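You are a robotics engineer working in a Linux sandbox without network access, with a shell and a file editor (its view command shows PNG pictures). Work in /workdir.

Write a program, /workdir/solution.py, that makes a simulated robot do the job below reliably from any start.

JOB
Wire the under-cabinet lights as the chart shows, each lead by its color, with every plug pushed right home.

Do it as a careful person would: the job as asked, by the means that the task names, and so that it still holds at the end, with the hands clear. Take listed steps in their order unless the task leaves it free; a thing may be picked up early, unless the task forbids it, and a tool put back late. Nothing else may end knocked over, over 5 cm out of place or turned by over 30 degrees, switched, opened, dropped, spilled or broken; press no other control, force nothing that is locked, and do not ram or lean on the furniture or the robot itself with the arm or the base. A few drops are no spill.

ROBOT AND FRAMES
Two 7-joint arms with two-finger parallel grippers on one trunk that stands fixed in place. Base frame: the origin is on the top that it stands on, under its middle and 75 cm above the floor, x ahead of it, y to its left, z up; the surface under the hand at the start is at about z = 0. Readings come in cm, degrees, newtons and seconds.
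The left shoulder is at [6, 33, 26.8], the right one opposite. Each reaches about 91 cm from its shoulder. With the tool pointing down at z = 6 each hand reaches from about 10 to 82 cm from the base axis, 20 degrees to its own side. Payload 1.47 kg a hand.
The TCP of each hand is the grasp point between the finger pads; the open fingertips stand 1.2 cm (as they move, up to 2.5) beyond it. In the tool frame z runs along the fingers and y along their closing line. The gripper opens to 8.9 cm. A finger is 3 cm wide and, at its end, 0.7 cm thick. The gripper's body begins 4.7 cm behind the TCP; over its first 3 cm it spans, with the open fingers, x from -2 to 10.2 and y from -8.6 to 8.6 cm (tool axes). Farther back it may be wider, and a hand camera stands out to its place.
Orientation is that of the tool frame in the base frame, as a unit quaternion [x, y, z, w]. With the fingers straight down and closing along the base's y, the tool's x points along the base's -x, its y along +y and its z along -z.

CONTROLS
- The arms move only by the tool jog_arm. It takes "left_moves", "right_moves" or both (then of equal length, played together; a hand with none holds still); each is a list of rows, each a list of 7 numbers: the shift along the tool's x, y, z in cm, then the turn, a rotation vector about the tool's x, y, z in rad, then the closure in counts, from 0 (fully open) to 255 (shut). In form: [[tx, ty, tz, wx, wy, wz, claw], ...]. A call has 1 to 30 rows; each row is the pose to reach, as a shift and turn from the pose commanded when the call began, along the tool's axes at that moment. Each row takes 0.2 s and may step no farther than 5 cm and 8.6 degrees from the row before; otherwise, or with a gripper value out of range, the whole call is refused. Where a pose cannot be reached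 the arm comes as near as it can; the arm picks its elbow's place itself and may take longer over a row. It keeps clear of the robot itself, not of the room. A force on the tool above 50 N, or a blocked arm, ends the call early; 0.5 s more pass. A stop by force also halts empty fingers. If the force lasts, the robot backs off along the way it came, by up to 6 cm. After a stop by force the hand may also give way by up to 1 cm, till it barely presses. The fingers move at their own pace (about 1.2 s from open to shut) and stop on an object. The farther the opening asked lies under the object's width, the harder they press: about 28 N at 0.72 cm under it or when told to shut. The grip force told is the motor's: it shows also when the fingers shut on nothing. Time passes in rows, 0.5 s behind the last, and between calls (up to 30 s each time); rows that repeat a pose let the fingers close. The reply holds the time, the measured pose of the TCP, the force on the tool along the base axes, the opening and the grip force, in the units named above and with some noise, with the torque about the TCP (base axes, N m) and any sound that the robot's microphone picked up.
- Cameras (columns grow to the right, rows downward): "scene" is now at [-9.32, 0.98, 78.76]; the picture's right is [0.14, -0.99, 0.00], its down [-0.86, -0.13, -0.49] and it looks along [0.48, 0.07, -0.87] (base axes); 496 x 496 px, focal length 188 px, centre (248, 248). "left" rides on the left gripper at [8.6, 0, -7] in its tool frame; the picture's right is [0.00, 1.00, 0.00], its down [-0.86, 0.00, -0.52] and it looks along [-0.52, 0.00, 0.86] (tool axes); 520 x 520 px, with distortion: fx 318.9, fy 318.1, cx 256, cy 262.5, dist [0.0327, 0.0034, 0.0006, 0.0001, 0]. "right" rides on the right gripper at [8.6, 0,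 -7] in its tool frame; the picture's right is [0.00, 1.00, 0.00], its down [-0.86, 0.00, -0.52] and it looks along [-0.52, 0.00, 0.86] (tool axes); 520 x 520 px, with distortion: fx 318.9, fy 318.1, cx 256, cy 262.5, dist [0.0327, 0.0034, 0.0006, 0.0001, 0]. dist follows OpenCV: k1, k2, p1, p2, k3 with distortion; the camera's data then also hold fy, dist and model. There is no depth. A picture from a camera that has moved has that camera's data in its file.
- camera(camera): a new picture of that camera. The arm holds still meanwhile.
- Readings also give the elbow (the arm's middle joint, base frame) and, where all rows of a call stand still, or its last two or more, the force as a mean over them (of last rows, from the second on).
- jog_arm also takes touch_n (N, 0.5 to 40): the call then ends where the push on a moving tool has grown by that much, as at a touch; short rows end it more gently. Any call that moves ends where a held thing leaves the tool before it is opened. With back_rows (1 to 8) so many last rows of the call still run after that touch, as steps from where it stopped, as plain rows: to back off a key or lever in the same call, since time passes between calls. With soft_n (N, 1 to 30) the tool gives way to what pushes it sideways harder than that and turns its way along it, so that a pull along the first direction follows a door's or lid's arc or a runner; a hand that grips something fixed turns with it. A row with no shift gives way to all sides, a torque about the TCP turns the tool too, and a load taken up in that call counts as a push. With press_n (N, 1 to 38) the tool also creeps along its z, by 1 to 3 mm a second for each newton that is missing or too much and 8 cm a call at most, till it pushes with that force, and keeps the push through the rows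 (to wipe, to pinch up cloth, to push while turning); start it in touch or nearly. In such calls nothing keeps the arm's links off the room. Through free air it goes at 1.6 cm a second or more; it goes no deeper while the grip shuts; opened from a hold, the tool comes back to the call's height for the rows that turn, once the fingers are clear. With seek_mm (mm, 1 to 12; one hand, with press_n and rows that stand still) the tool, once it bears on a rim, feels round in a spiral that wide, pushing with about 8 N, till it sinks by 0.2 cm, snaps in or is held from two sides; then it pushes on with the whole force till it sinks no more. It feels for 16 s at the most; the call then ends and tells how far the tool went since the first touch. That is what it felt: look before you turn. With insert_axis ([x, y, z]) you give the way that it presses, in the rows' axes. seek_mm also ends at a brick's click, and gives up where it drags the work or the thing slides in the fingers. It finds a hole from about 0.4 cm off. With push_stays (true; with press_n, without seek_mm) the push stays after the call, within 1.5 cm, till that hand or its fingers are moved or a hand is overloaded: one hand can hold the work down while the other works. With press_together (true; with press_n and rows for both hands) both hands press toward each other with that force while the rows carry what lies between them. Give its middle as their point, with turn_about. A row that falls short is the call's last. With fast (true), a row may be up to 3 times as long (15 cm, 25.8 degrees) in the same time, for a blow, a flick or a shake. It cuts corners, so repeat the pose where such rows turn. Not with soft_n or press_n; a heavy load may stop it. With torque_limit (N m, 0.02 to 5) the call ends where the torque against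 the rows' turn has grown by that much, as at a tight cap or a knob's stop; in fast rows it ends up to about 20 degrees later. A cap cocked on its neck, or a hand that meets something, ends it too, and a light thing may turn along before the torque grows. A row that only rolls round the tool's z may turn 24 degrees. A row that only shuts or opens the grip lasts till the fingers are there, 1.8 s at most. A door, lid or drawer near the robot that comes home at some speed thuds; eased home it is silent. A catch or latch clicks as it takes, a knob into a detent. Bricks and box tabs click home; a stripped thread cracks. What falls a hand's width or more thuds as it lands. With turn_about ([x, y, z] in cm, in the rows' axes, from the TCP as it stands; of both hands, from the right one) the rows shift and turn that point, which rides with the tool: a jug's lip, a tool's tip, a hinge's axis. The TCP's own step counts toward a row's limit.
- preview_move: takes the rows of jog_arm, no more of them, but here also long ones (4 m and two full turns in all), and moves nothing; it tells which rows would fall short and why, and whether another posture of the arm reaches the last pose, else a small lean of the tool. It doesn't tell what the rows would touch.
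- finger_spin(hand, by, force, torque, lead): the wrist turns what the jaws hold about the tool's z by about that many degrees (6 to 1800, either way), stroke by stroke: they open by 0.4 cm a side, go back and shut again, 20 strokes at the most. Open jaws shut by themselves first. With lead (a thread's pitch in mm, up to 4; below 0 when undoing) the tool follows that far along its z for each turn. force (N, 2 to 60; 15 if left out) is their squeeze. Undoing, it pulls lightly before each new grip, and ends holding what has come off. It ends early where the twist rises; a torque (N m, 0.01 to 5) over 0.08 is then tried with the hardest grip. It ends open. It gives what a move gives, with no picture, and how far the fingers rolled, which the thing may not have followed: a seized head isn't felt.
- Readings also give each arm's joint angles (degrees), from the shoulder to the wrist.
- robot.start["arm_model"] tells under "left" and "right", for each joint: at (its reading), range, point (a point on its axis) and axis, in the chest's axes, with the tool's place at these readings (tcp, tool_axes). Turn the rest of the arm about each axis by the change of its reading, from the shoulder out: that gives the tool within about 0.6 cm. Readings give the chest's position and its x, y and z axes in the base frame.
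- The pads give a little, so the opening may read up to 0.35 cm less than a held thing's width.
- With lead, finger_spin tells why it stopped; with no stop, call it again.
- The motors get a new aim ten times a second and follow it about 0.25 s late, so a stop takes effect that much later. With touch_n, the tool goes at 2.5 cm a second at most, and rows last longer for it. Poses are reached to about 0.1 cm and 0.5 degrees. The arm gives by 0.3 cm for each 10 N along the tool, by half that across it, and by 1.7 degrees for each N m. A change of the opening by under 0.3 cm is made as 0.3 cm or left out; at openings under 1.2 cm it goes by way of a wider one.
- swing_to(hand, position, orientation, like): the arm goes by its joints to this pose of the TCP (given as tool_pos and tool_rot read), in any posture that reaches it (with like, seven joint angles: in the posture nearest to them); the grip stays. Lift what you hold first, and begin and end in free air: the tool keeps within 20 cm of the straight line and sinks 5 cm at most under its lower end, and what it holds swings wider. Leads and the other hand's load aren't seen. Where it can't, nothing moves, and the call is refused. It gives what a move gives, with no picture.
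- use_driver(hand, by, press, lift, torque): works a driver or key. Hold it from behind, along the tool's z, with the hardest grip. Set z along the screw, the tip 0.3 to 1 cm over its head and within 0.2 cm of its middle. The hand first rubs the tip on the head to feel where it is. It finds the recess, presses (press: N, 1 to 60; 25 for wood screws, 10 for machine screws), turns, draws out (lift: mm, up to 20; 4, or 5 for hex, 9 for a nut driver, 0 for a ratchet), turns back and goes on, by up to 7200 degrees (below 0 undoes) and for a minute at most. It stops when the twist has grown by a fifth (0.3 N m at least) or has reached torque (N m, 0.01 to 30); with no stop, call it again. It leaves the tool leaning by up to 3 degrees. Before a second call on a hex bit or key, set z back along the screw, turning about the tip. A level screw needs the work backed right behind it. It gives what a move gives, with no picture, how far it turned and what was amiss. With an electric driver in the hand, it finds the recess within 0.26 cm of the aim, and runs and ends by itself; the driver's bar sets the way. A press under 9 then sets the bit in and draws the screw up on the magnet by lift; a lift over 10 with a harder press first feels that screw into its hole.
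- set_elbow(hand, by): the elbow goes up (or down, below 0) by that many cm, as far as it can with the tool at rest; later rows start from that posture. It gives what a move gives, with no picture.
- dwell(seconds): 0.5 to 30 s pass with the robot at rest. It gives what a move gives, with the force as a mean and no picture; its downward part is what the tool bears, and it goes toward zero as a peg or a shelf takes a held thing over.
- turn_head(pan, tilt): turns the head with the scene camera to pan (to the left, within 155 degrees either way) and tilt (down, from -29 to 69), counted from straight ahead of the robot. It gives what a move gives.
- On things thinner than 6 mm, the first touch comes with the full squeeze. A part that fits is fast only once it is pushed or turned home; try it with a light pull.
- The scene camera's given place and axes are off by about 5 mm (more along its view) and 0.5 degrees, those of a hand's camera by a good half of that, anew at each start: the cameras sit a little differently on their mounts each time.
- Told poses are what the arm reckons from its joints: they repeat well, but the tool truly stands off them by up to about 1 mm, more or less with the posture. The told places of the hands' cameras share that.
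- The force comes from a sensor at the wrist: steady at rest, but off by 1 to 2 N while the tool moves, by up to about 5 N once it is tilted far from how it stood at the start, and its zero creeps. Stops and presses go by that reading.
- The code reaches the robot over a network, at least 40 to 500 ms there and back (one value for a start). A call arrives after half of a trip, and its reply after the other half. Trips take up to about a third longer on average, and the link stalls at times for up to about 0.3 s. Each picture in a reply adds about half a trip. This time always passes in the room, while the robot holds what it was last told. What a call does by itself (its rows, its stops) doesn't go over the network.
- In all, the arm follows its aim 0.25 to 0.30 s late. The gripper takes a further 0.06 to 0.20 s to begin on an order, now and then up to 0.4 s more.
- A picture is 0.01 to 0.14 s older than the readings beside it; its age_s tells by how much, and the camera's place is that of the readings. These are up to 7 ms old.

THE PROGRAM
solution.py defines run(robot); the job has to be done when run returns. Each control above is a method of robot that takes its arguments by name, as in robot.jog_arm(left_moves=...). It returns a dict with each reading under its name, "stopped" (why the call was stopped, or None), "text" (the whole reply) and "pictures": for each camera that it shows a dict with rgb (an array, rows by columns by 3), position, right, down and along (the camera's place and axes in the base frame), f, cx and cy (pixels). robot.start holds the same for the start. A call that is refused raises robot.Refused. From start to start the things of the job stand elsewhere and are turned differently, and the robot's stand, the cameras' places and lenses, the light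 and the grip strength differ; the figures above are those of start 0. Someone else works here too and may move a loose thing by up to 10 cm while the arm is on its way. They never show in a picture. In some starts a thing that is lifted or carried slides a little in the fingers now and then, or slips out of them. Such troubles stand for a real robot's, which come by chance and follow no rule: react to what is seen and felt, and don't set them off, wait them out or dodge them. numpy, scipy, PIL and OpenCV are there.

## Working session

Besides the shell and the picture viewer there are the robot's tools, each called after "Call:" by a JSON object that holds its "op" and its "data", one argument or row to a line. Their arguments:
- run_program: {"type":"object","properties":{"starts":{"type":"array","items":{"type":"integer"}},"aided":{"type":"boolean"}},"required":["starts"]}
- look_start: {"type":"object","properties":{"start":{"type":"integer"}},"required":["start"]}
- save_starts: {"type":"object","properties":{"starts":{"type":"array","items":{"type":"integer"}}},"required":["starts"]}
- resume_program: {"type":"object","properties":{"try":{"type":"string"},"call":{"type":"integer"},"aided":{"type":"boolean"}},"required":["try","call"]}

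Start 0 reads:
clock: 0.0
left_tool_pos: [40.47, 33.88, 31.8]
left_tool_rot: [0.001, 1.0, 0.0, 0.0]
left_wrist_force: [0.0, 0.0, 0.0]
left_wrist_torque: [0.0, 0.0, 0.0]
left_grip_width: 8.88
left_finger_force: 0.1
left_joint angles: [43.8, -33.4, -34.3, 126.5, -18.2, 82.5, -163.4]
left_elbow: [-1.02, 43.79, 53.7]
right_tool_pos: [38.89, -4.59, 29.86]
right_tool_rot: [0.001, 1.0, 0.0, 0.0]
right_wrist_force: [0.0, 0.0, 0.0]
right_wrist_torque: [0.0, 0.0, 0.0]
right_grip_width: 8.88
right_finger_force: 0.0
right_joint angles: [36.6, -8.6, 3.9, 114.6, 0.6, 74.0, -139.7]
right_elbow: [6.39, -32.2, 56.61]
chest position: [-0.0, -0.0, 26.79]
chest axes: [[1.0, -0.0004, 0.0], [0.0004, 1.0, 0.0], [0.0, 0.0, 1.0]]
head pan, tilt: [8.3, 60.8]
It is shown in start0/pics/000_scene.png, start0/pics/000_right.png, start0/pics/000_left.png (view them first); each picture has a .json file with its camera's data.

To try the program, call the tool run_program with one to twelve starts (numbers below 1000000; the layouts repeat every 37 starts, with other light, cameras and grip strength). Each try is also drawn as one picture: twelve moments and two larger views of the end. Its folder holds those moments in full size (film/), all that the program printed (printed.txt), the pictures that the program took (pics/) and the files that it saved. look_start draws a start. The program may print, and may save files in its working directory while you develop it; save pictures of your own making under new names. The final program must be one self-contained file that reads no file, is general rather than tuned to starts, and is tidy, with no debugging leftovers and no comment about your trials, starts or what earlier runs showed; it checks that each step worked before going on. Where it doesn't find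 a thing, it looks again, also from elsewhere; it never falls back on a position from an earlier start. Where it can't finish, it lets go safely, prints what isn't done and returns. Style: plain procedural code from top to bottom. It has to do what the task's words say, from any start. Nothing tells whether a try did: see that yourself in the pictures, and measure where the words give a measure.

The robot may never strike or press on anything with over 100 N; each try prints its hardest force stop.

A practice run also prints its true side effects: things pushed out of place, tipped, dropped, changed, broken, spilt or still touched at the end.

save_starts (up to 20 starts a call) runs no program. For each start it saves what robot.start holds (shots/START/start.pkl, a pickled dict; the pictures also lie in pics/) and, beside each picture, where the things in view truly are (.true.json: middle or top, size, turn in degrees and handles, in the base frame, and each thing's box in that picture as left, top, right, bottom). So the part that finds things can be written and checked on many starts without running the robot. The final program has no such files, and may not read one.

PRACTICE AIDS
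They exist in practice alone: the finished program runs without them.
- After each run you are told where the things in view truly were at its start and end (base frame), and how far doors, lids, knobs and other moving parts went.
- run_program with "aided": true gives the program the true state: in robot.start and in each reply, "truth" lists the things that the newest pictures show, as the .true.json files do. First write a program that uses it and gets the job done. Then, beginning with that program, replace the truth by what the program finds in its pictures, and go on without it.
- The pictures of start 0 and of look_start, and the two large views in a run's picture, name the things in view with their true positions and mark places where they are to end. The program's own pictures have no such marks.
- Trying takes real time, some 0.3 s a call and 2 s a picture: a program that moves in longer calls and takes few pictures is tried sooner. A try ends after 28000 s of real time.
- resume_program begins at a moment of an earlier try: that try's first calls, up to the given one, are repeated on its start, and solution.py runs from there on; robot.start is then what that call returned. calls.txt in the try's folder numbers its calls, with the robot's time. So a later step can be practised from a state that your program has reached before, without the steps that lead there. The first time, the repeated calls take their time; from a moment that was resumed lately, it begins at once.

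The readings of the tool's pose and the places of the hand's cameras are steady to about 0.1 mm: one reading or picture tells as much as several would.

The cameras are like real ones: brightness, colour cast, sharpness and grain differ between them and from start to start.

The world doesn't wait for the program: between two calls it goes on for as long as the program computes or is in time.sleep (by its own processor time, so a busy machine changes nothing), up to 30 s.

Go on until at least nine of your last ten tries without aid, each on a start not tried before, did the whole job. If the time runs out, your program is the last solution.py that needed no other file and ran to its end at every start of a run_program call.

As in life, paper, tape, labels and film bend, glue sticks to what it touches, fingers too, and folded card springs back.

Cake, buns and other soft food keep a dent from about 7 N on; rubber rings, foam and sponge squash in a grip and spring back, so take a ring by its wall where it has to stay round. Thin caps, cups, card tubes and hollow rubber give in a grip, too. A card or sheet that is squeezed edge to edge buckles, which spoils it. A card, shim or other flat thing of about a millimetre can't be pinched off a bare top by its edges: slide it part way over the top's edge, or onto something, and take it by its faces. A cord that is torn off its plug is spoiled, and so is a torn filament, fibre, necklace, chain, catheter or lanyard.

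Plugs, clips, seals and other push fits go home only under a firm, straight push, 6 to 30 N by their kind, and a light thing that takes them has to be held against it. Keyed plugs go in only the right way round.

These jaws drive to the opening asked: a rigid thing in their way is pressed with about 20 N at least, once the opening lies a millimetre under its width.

```bash
cd /workdir; ls -laR . | head -50; cat start0/pics/*.json
```

```text
.:
total 16
drwxr-xr-x  4 agent agent 4096 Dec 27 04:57 .
drwxr-xr-x 22 root  root  4096 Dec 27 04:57 ..
drwxr-xr-x  2 agent agent 4096 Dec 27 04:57 pics
drwxr-xr-x  3 agent agent 4096 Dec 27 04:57 start0

./pics:
total 8
drwxr-xr-x 2 agent agent 4096 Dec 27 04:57 .
drwxr-xr-x 4 agent agent 4096 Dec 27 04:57 ..

./start0:
total 12
drwxr-xr-x 3 agent agent 4096 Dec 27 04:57 .
drwxr-xr-x 4 agent agent 4096 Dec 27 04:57 ..
drwxr-xr-x 2 agent agent 4096 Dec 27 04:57 pics

./start0/pics:
total 1208
drwxr-xr-x 2 agent agent   4096 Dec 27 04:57 .
drwxr-xr-x 3 agent agent   4096 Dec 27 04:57 ..
-rw-r--r-- 1 agent agent    267 Jan  1  1970 000_left.json
-rw-r--r-- 1 agent agent 416593 Jan  1  1970 000_left.png
-rw-r--r-- 1 agent agent    264 Jan  1  1970 000_right.json
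-rw-r--r-- 1 agent agent 388693 Jan  1  1970 000_right.png
-rw-r--r-- 1 agent agent    194 Jan  1  1970 000_scene.json
-rw-r--r-- 1 agent agent 408170 Jan  1  1970 000_scene.png
{"position": [31.8, 33.82, 38.79], "right": [0.0008, 1.0, -0.0], "down": [0.8557, -0.0007, 0.5173], "along": [0.5173, -0.0004, -0.8558], "f": 318.9, "cx": 256.0, "cy": 262.5, "fy": 318.1, "dist": [0.0327, 0.0034, 0.0006, 0.0001, 0], "model": "radial", "age_s": 0.022}{"position": [30.21, -4.5, 36.84], "right": [0.001, 1.0, 0.0005], "down": [0.8558, -0.0012, 0.5174], "along": [0.5174, 0.0, -0.8558], "f": 318.9, "cx": 256.0, "cy": 262.5, "fy": 318.1, "dist": [0.0327, 0.0034, 0.0006, 0.0001, 0], "model": "radial", "age_s": 0.028}{"position": [-9.32, 0.98, 78.76], "right": [0.1447, -0.9895, 0.0], "down": [-0.8635, -0.1263, -0.4884], "along": [0.4832, 0.0707, -0.8726], "f": 188.1, "cx": 248.0, "cy": 248.0, "age_s": 0.028}
```

View /workdir/start0/pics/000_scene.png

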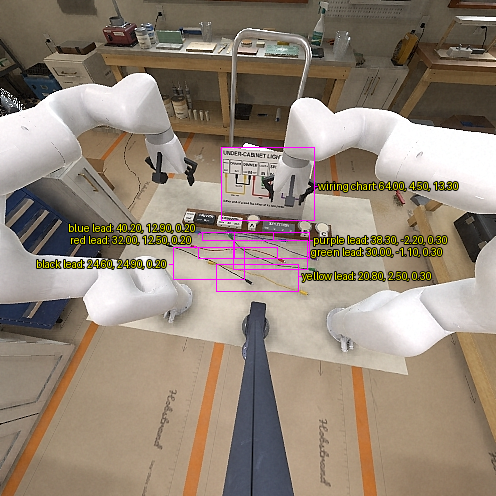

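View /workdir/start0/pics/000_right.png

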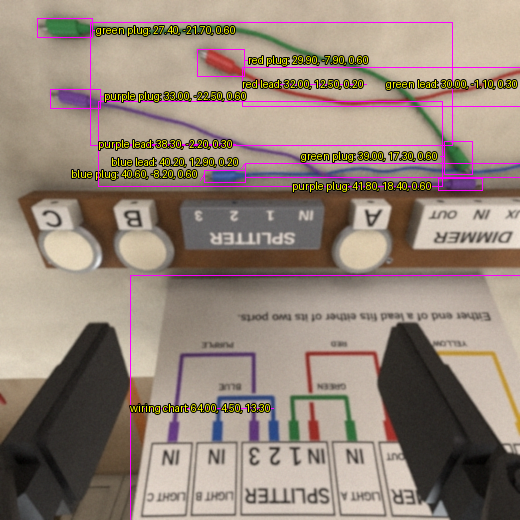

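View /workdir/start0/pics/000_left.png

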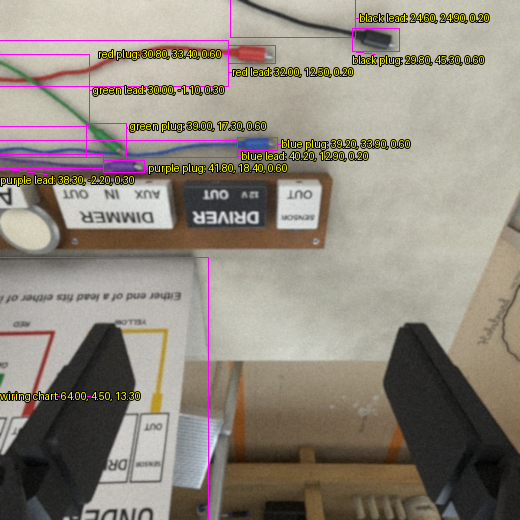

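Call:
{"op": "save_starts", "data": {
  "starts": [0,1,2,3,4,5,6,7,8,9,10,11,12,13,14,15,16,17,18,19]
}}

```text
shots/0: start.pkl, pics/000_scene.true.json, pics/000_right.true.json, pics/000_left.true.json
shots/1: start.pkl, pics/000_scene.true.json, pics/000_right.true.json, pics/000_left.true.json
shots/2: start.pkl, pics/000_scene.true.json, pics/000_right.true.json, pics/000_left.true.json
shots/3: start.pkl, pics/000_scene.true.json, pics/000_right.true.json, pics/000_left.true.json
shots/4: start.pkl, pics/000_scene.true.json, pics/000_right.true.json, pics/000_left.true.json
shots/5: start.pkl, pics/000_scene.true.json, pics/000_right.true.json, pics/000_left.true.json
shots/6: start.pkl, pics/000_scene.true.json, pics/000_right.true.json, pics/000_left.true.json
shots/7: start.pkl, pics/000_scene.true.json, pics/000_right.true.json, pics/000_left.true.json
shots/8: start.pkl, pics/000_scene.true.json, pics/000_right.true.json, pics/000_left.true.json
shots/9: start.pkl, pics/000_scene.true.json, pics/000_right.true.json, pics/000_left.true.json
shots/10: start.pkl, pics/000_scene.true.json, pics/000_right.true.json, pics/000_left.true.json
shots/11: start.pkl, pics/000_scene.true.json, pics/000_right.true.json, pics/000_left.true.json
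shots/12: start.pkl, pics/000_scene.true.json, pics/000_right.true.json, pics/000_left.true.json
shots/13: start.pkl, pics/000_scene.true.json, pics/000_right.true.json, pics/000_left.true.json
shots/14: start.pkl, pics/000_scene.true.json, pics/000_right.true.json, pics/000_left.true.json
shots/15: start.pkl, pics/000_scene.true.json, pics/000_right.true.json, pics/000_left.true.json
shots/16: start.pkl, pics/000_scene.true.json, pics/000_right.true.json, pics/000_left.true.json
shots/17: start.pkl, pics/000_scene.true.json, pics/000_right.true.json, pics/000_left.true.json
shots/18: start.pkl, pics/000_scene.true.json, pics/000_right.true.json, pics/000_left.true.json
shots/19: start.pkl, pics/000_scene.true.json, pics/000_right.true.json, pics/000_left.true.json
```

```bash
cd /workdir; nproc; free -g; python3 -V; python3 -c "import cv2,scipy,numpy;print(cv2.__version__,scipy.__version__,numpy.__version__)"; pip list 2>/dev/null | head -80; fc-list | head
```

```text
2
               total        used        free      shared  buff/cache   available
Mem:               3           0           3           0           0           3
Swap:              0           0           0
Python 3.13.15
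4.12.0 1.16.1 2.3.5bash: fc-list: command not found
```

Call:
{"op": "save_starts", "data": {
  "starts": [20,21,22,23,24,25,26,27,28,29,30,31,32,33,34,35,36]
}}

```text
shots/20: start.pkl, pics/000_scene.true.json, pics/000_right.true.json, pics/000_left.true.json
shots/21: start.pkl, pics/000_scene.true.json, pics/000_right.true.json, pics/000_left.true.json
shots/22: start.pkl, pics/000_scene.true.json, pics/000_right.true.json, pics/000_left.true.json
shots/23: start.pkl, pics/000_scene.true.json, pics/000_right.true.json, pics/000_left.true.json
shots/24: start.pkl, pics/000_scene.true.json, pics/000_right.true.json, pics/000_left.true.json
shots/25: start.pkl, pics/000_scene.true.json, pics/000_right.true.json, pics/000_left.true.json
shots/26: start.pkl, pics/000_scene.true.json, pics/000_right.true.json, pics/000_left.true.json
shots/27: start.pkl, pics/000_scene.true.json, pics/000_right.true.json, pics/000_left.true.json
shots/28: start.pkl, pics/000_scene.true.json, pics/000_right.true.json, pics/000_left.true.json
shots/29: start.pkl, pics/000_scene.true.json, pics/000_right.true.json, pics/000_left.true.json
shots/30: start.pkl, pics/000_scene.true.json, pics/000_right.true.json, pics/000_left.true.json
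shots/31: start.pkl, pics/000_scene.true.json, pics/000_right.true.json, pics/000_left.true.json
shots/32: start.pkl, pics/000_scene.true.json, pics/000_right.true.json, pics/000_left.true.json
shots/33: start.pkl, pics/000_scene.true.json, pics/000_right.true.json, pics/000_left.true.json
shots/34: start.pkl, pics/000_scene.true.json, pics/000_right.true.json, pics/000_left.true.json
shots/35: start.pkl, pics/000_scene.true.json, pics/000_right.true.json, pics/000_left.true.json
shots/36: start.pkl, pics/000_scene.true.json, pics/000_right.true.json, pics/000_left.true.json
```

```bash
cd /workdir; mkdir -p dev; cat > dev/mont.py <<'E'
import pickle,sys,cv2,numpy as np
rows=[]
for s in sys.argv[2:]:
    d=pickle.load(open(f'shots/{s}/start.pkl','rb'))
    P=d['pictures']
    sc=P['scene']['rgb'][120:340,140:360]
    sc=cv2.resize(sc,(520,520),interpolation=cv2.INTER_CUBIC)
    rows.append(np.hstack([sc,P['left']['rgb'][::-1,::-1],P['right']['rgb'][::-1,::-1]]))
cv2.imwrite(sys.argv[1],np.vstack(rows)[...,::-1])
E
python3 dev/mont.py dev/m1.png 0 1 2; python3 dev/mont.py dev/m2.png 3 4 5
```

```text
(no output)
```

View /workdir/dev/m1.png

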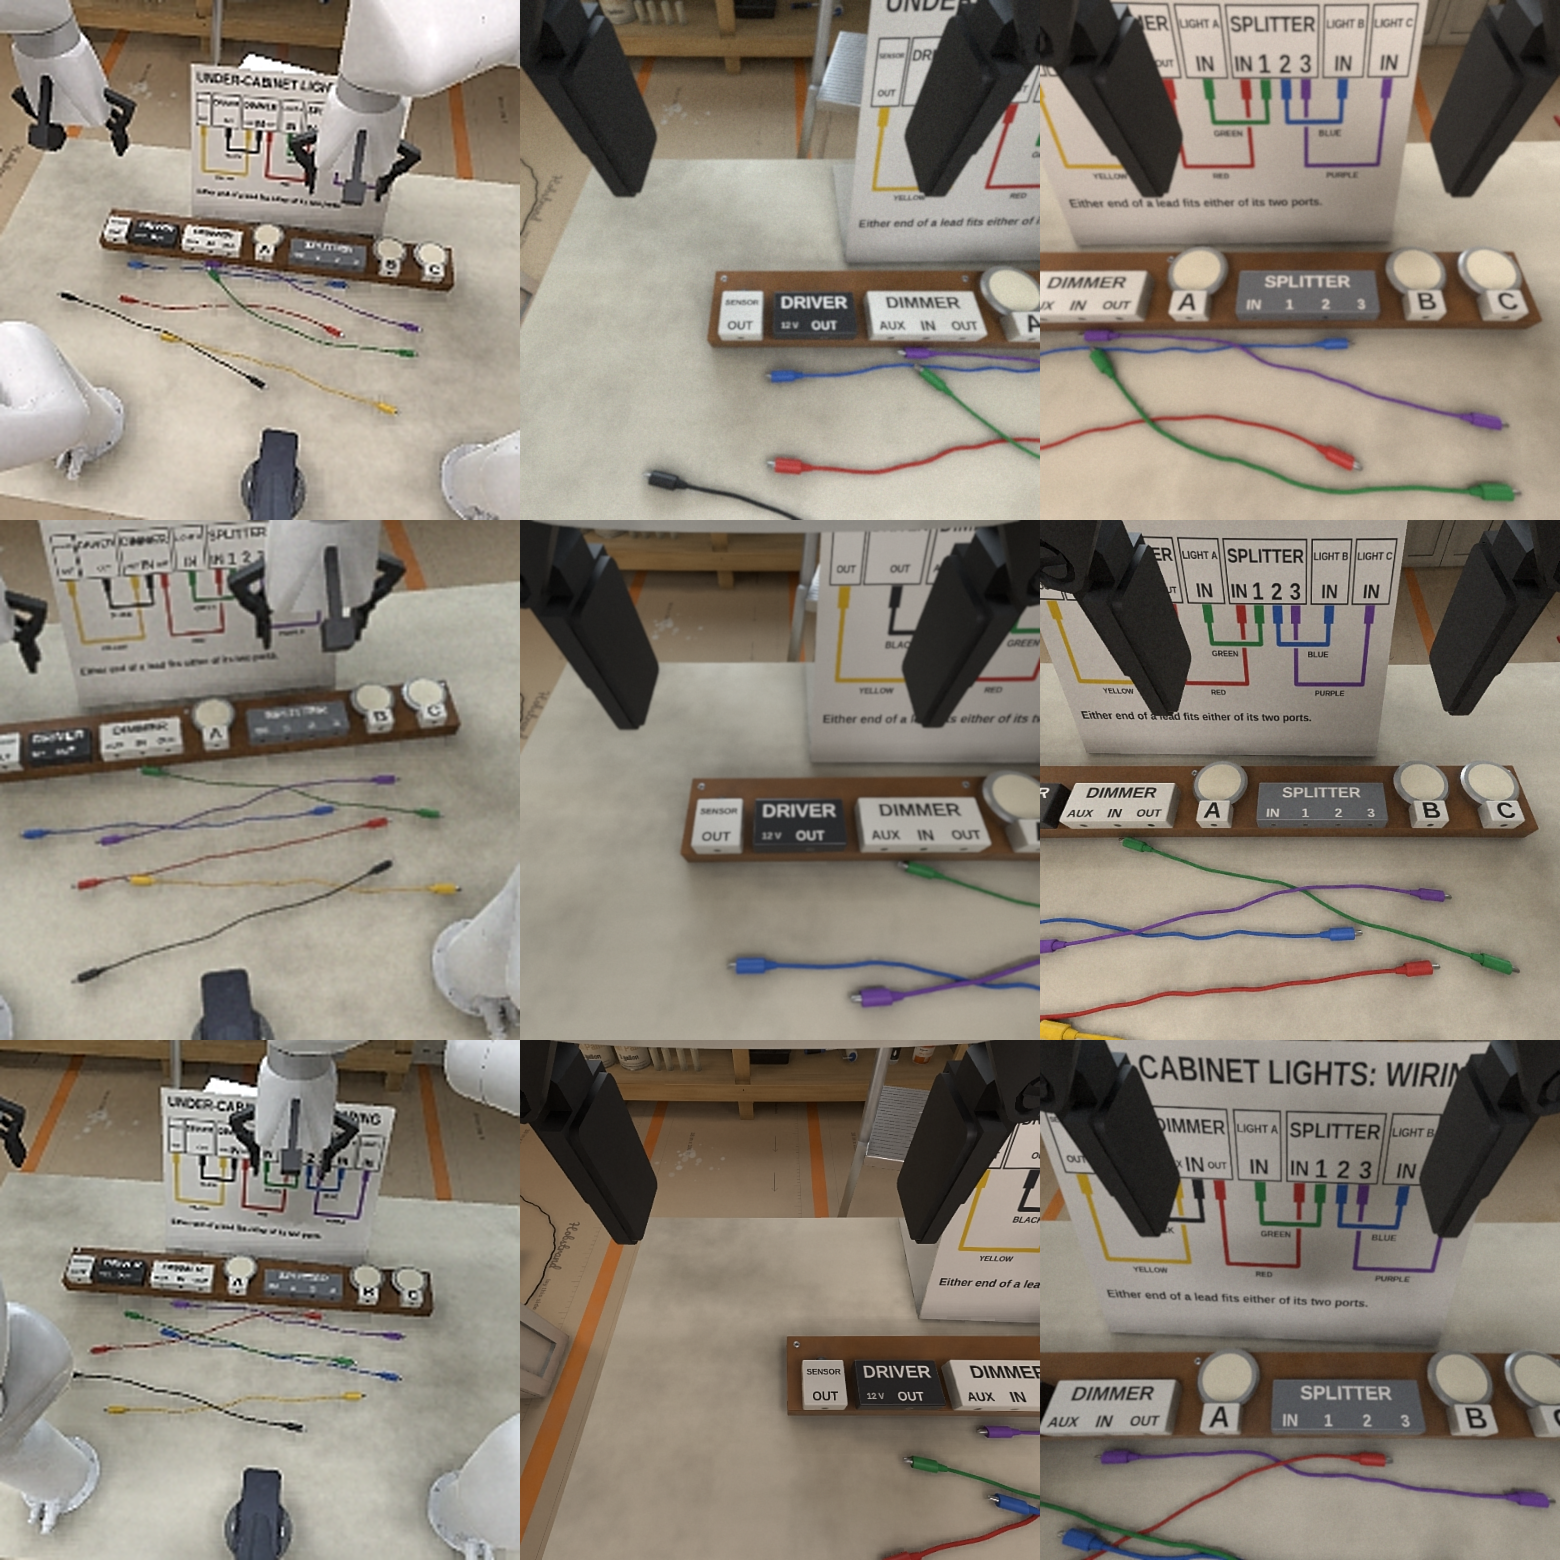

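View /workdir/dev/m2.png

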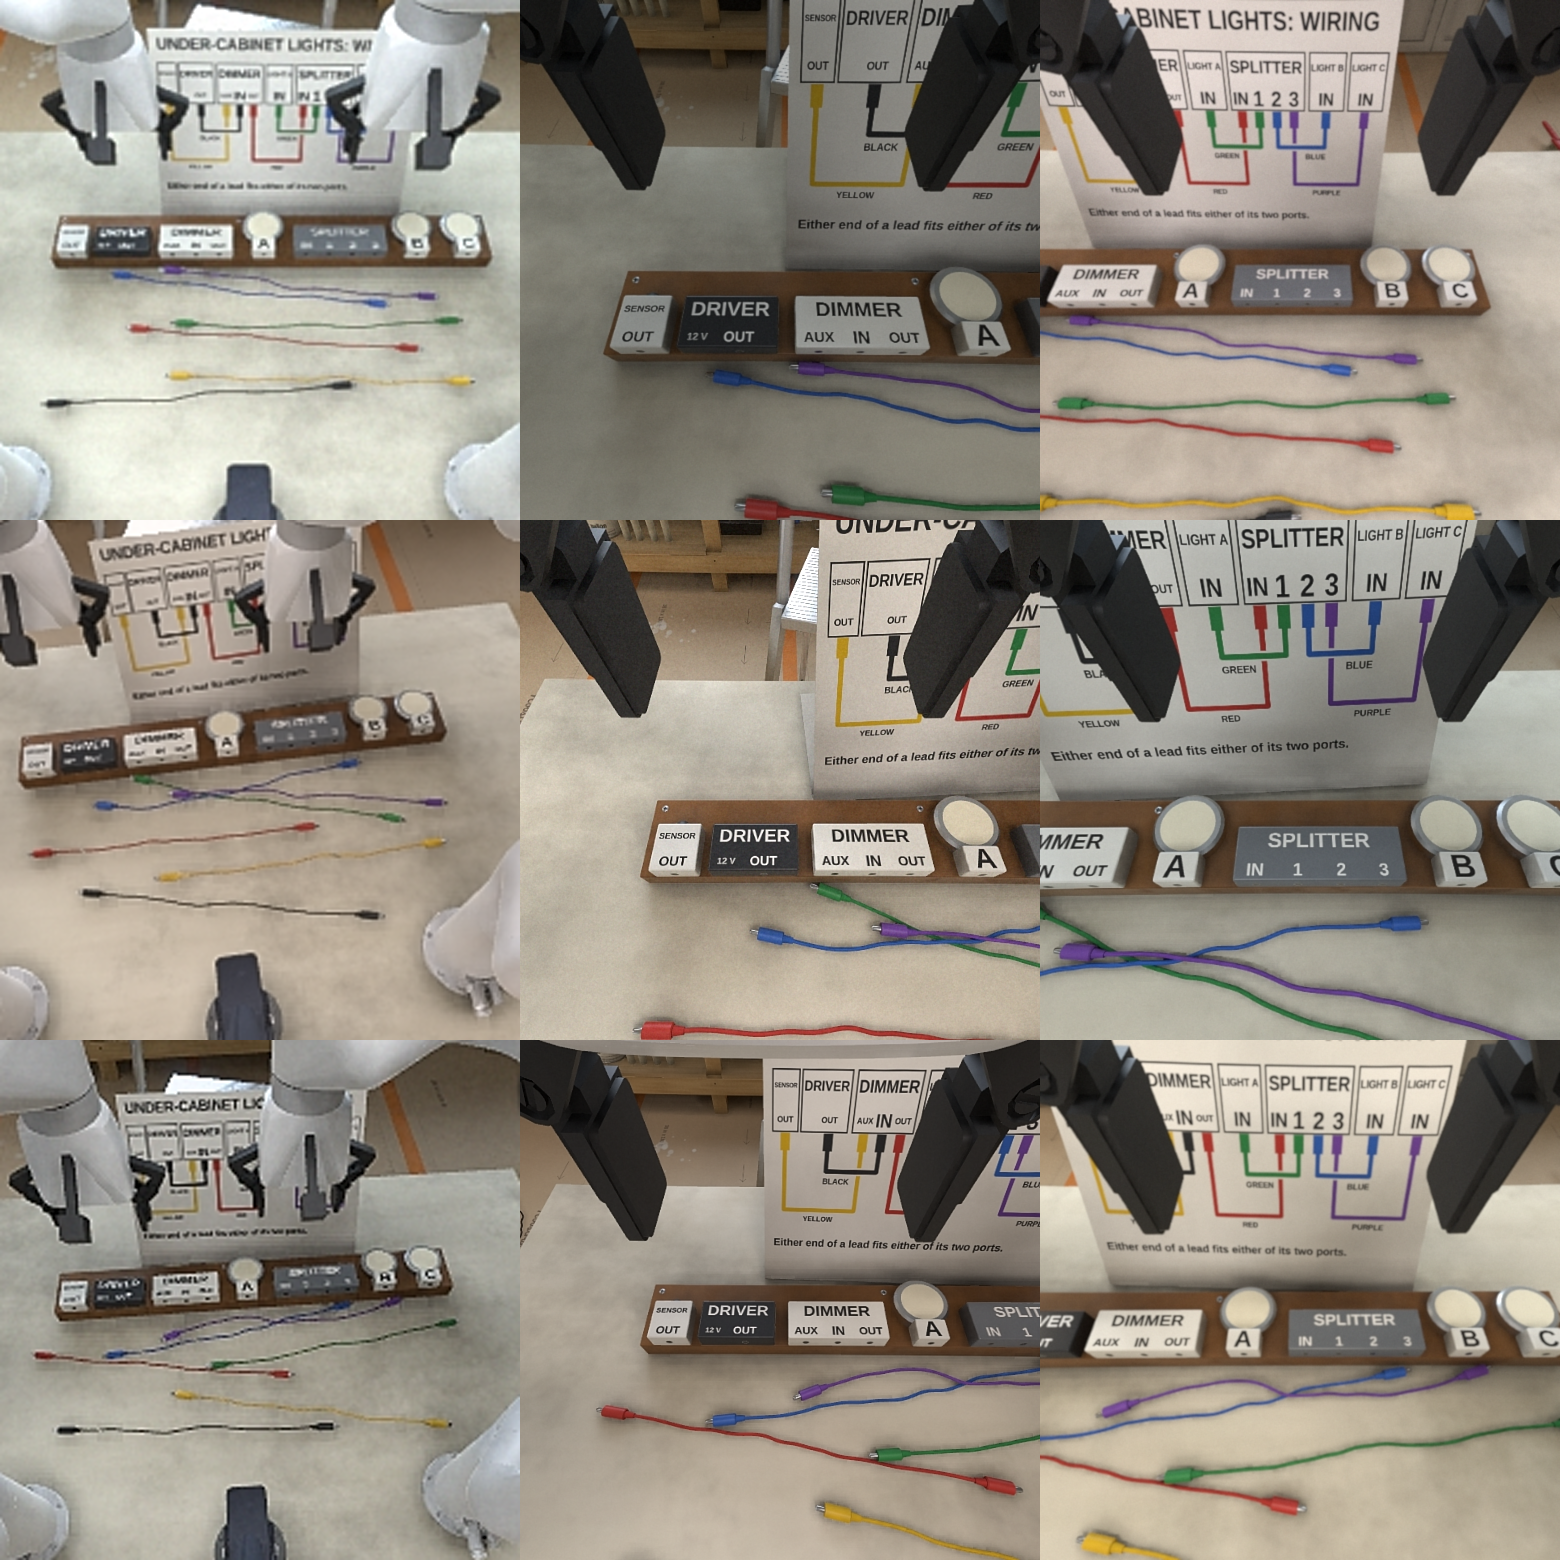

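```bash
cd /workdir; cat > dev/m3.py <<'E'
import pickle,sys,cv2,numpy as np,json
def proj(p,X):
    d=X-p['position']; x=d@p['right'];y=d@p['down'];z=d@p['along']
    return np.stack([p['f']*x/z+p['cx'],p['f']*y/z+p['cy']],-1)
ims=[]
for s in range(37):
    d=pickle.load(open(f'shots/{s}/start.pkl','rb'))
    p=d['pictures']['scene']
    c=proj(p,np.array([48,5,5.])).astype(int)
    im=p['rgb'][max(0,c[1]-75):c[1]+85,c[0]-100:c[0]+100]
    im=cv2.resize(im,(500,400),interpolation=cv2.INTER_CUBIC)
    cv2.putText(im,str(s),(5,25),0,1,(255,0,0),2)
    ims.append(im)
while len(ims)%20: ims.append(ims[0]*0)
for k in range(2):
    cv2.imwrite(f'dev/m{k}.png',np.vstack([np.hstack(ims[k*20+i*4:k*20+i*4+4]) for i in range(5)])[...,::-1])
for s in range(37):
    d=pickle.load(open(f'shots/{s}/start.pkl','rb'))
    T={}
    for c in ['scene','left','right']:
        for t in json.load(open(f'shots/{s}/pics/000_{c}.true.json'))['things']:
            T[(t['name'],tuple(t['centre']))]=t
    ch=[t for t in T.values() if 'chart' in t['name']][0]
    P=np.array([t['centre'] for t in T.values() if 'plug' in t['name']])
    print(s,ch['centre'],ch['yaw'],len(P),P.min(0),P.max(0),set(t['name'] for t in T.values() if not any(w in t['name'] for w in ['plug','lead','chart'])),d['left_tool_pos'],d['right_tool_pos'],d['chest position'],d['pictures']['scene']['position'])
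E
python3 dev/m3.py
```

```text
0 [64.0, 4.5, 13.3] -89.0 9 [ 27.4 -22.5   0.6] [41.8 45.3  0.6] set() [40.47, 33.88, 31.8] [38.89, -4.59, 29.86] [-0.0, -0.0, 26.79] [-9.32  0.98 78.76]Traceback (most recent call last):
  File "/workdir/dev/m3.py", line 23, in <module>
    ch=[t for t in T.values() if 'chart' in t['name']][0]
       ~~~~~~~~~~~~~~~~~~~~~~~~~~~~~~~~~~~~~~~~~~~~~~~^^^
IndexError: list index out of range
```

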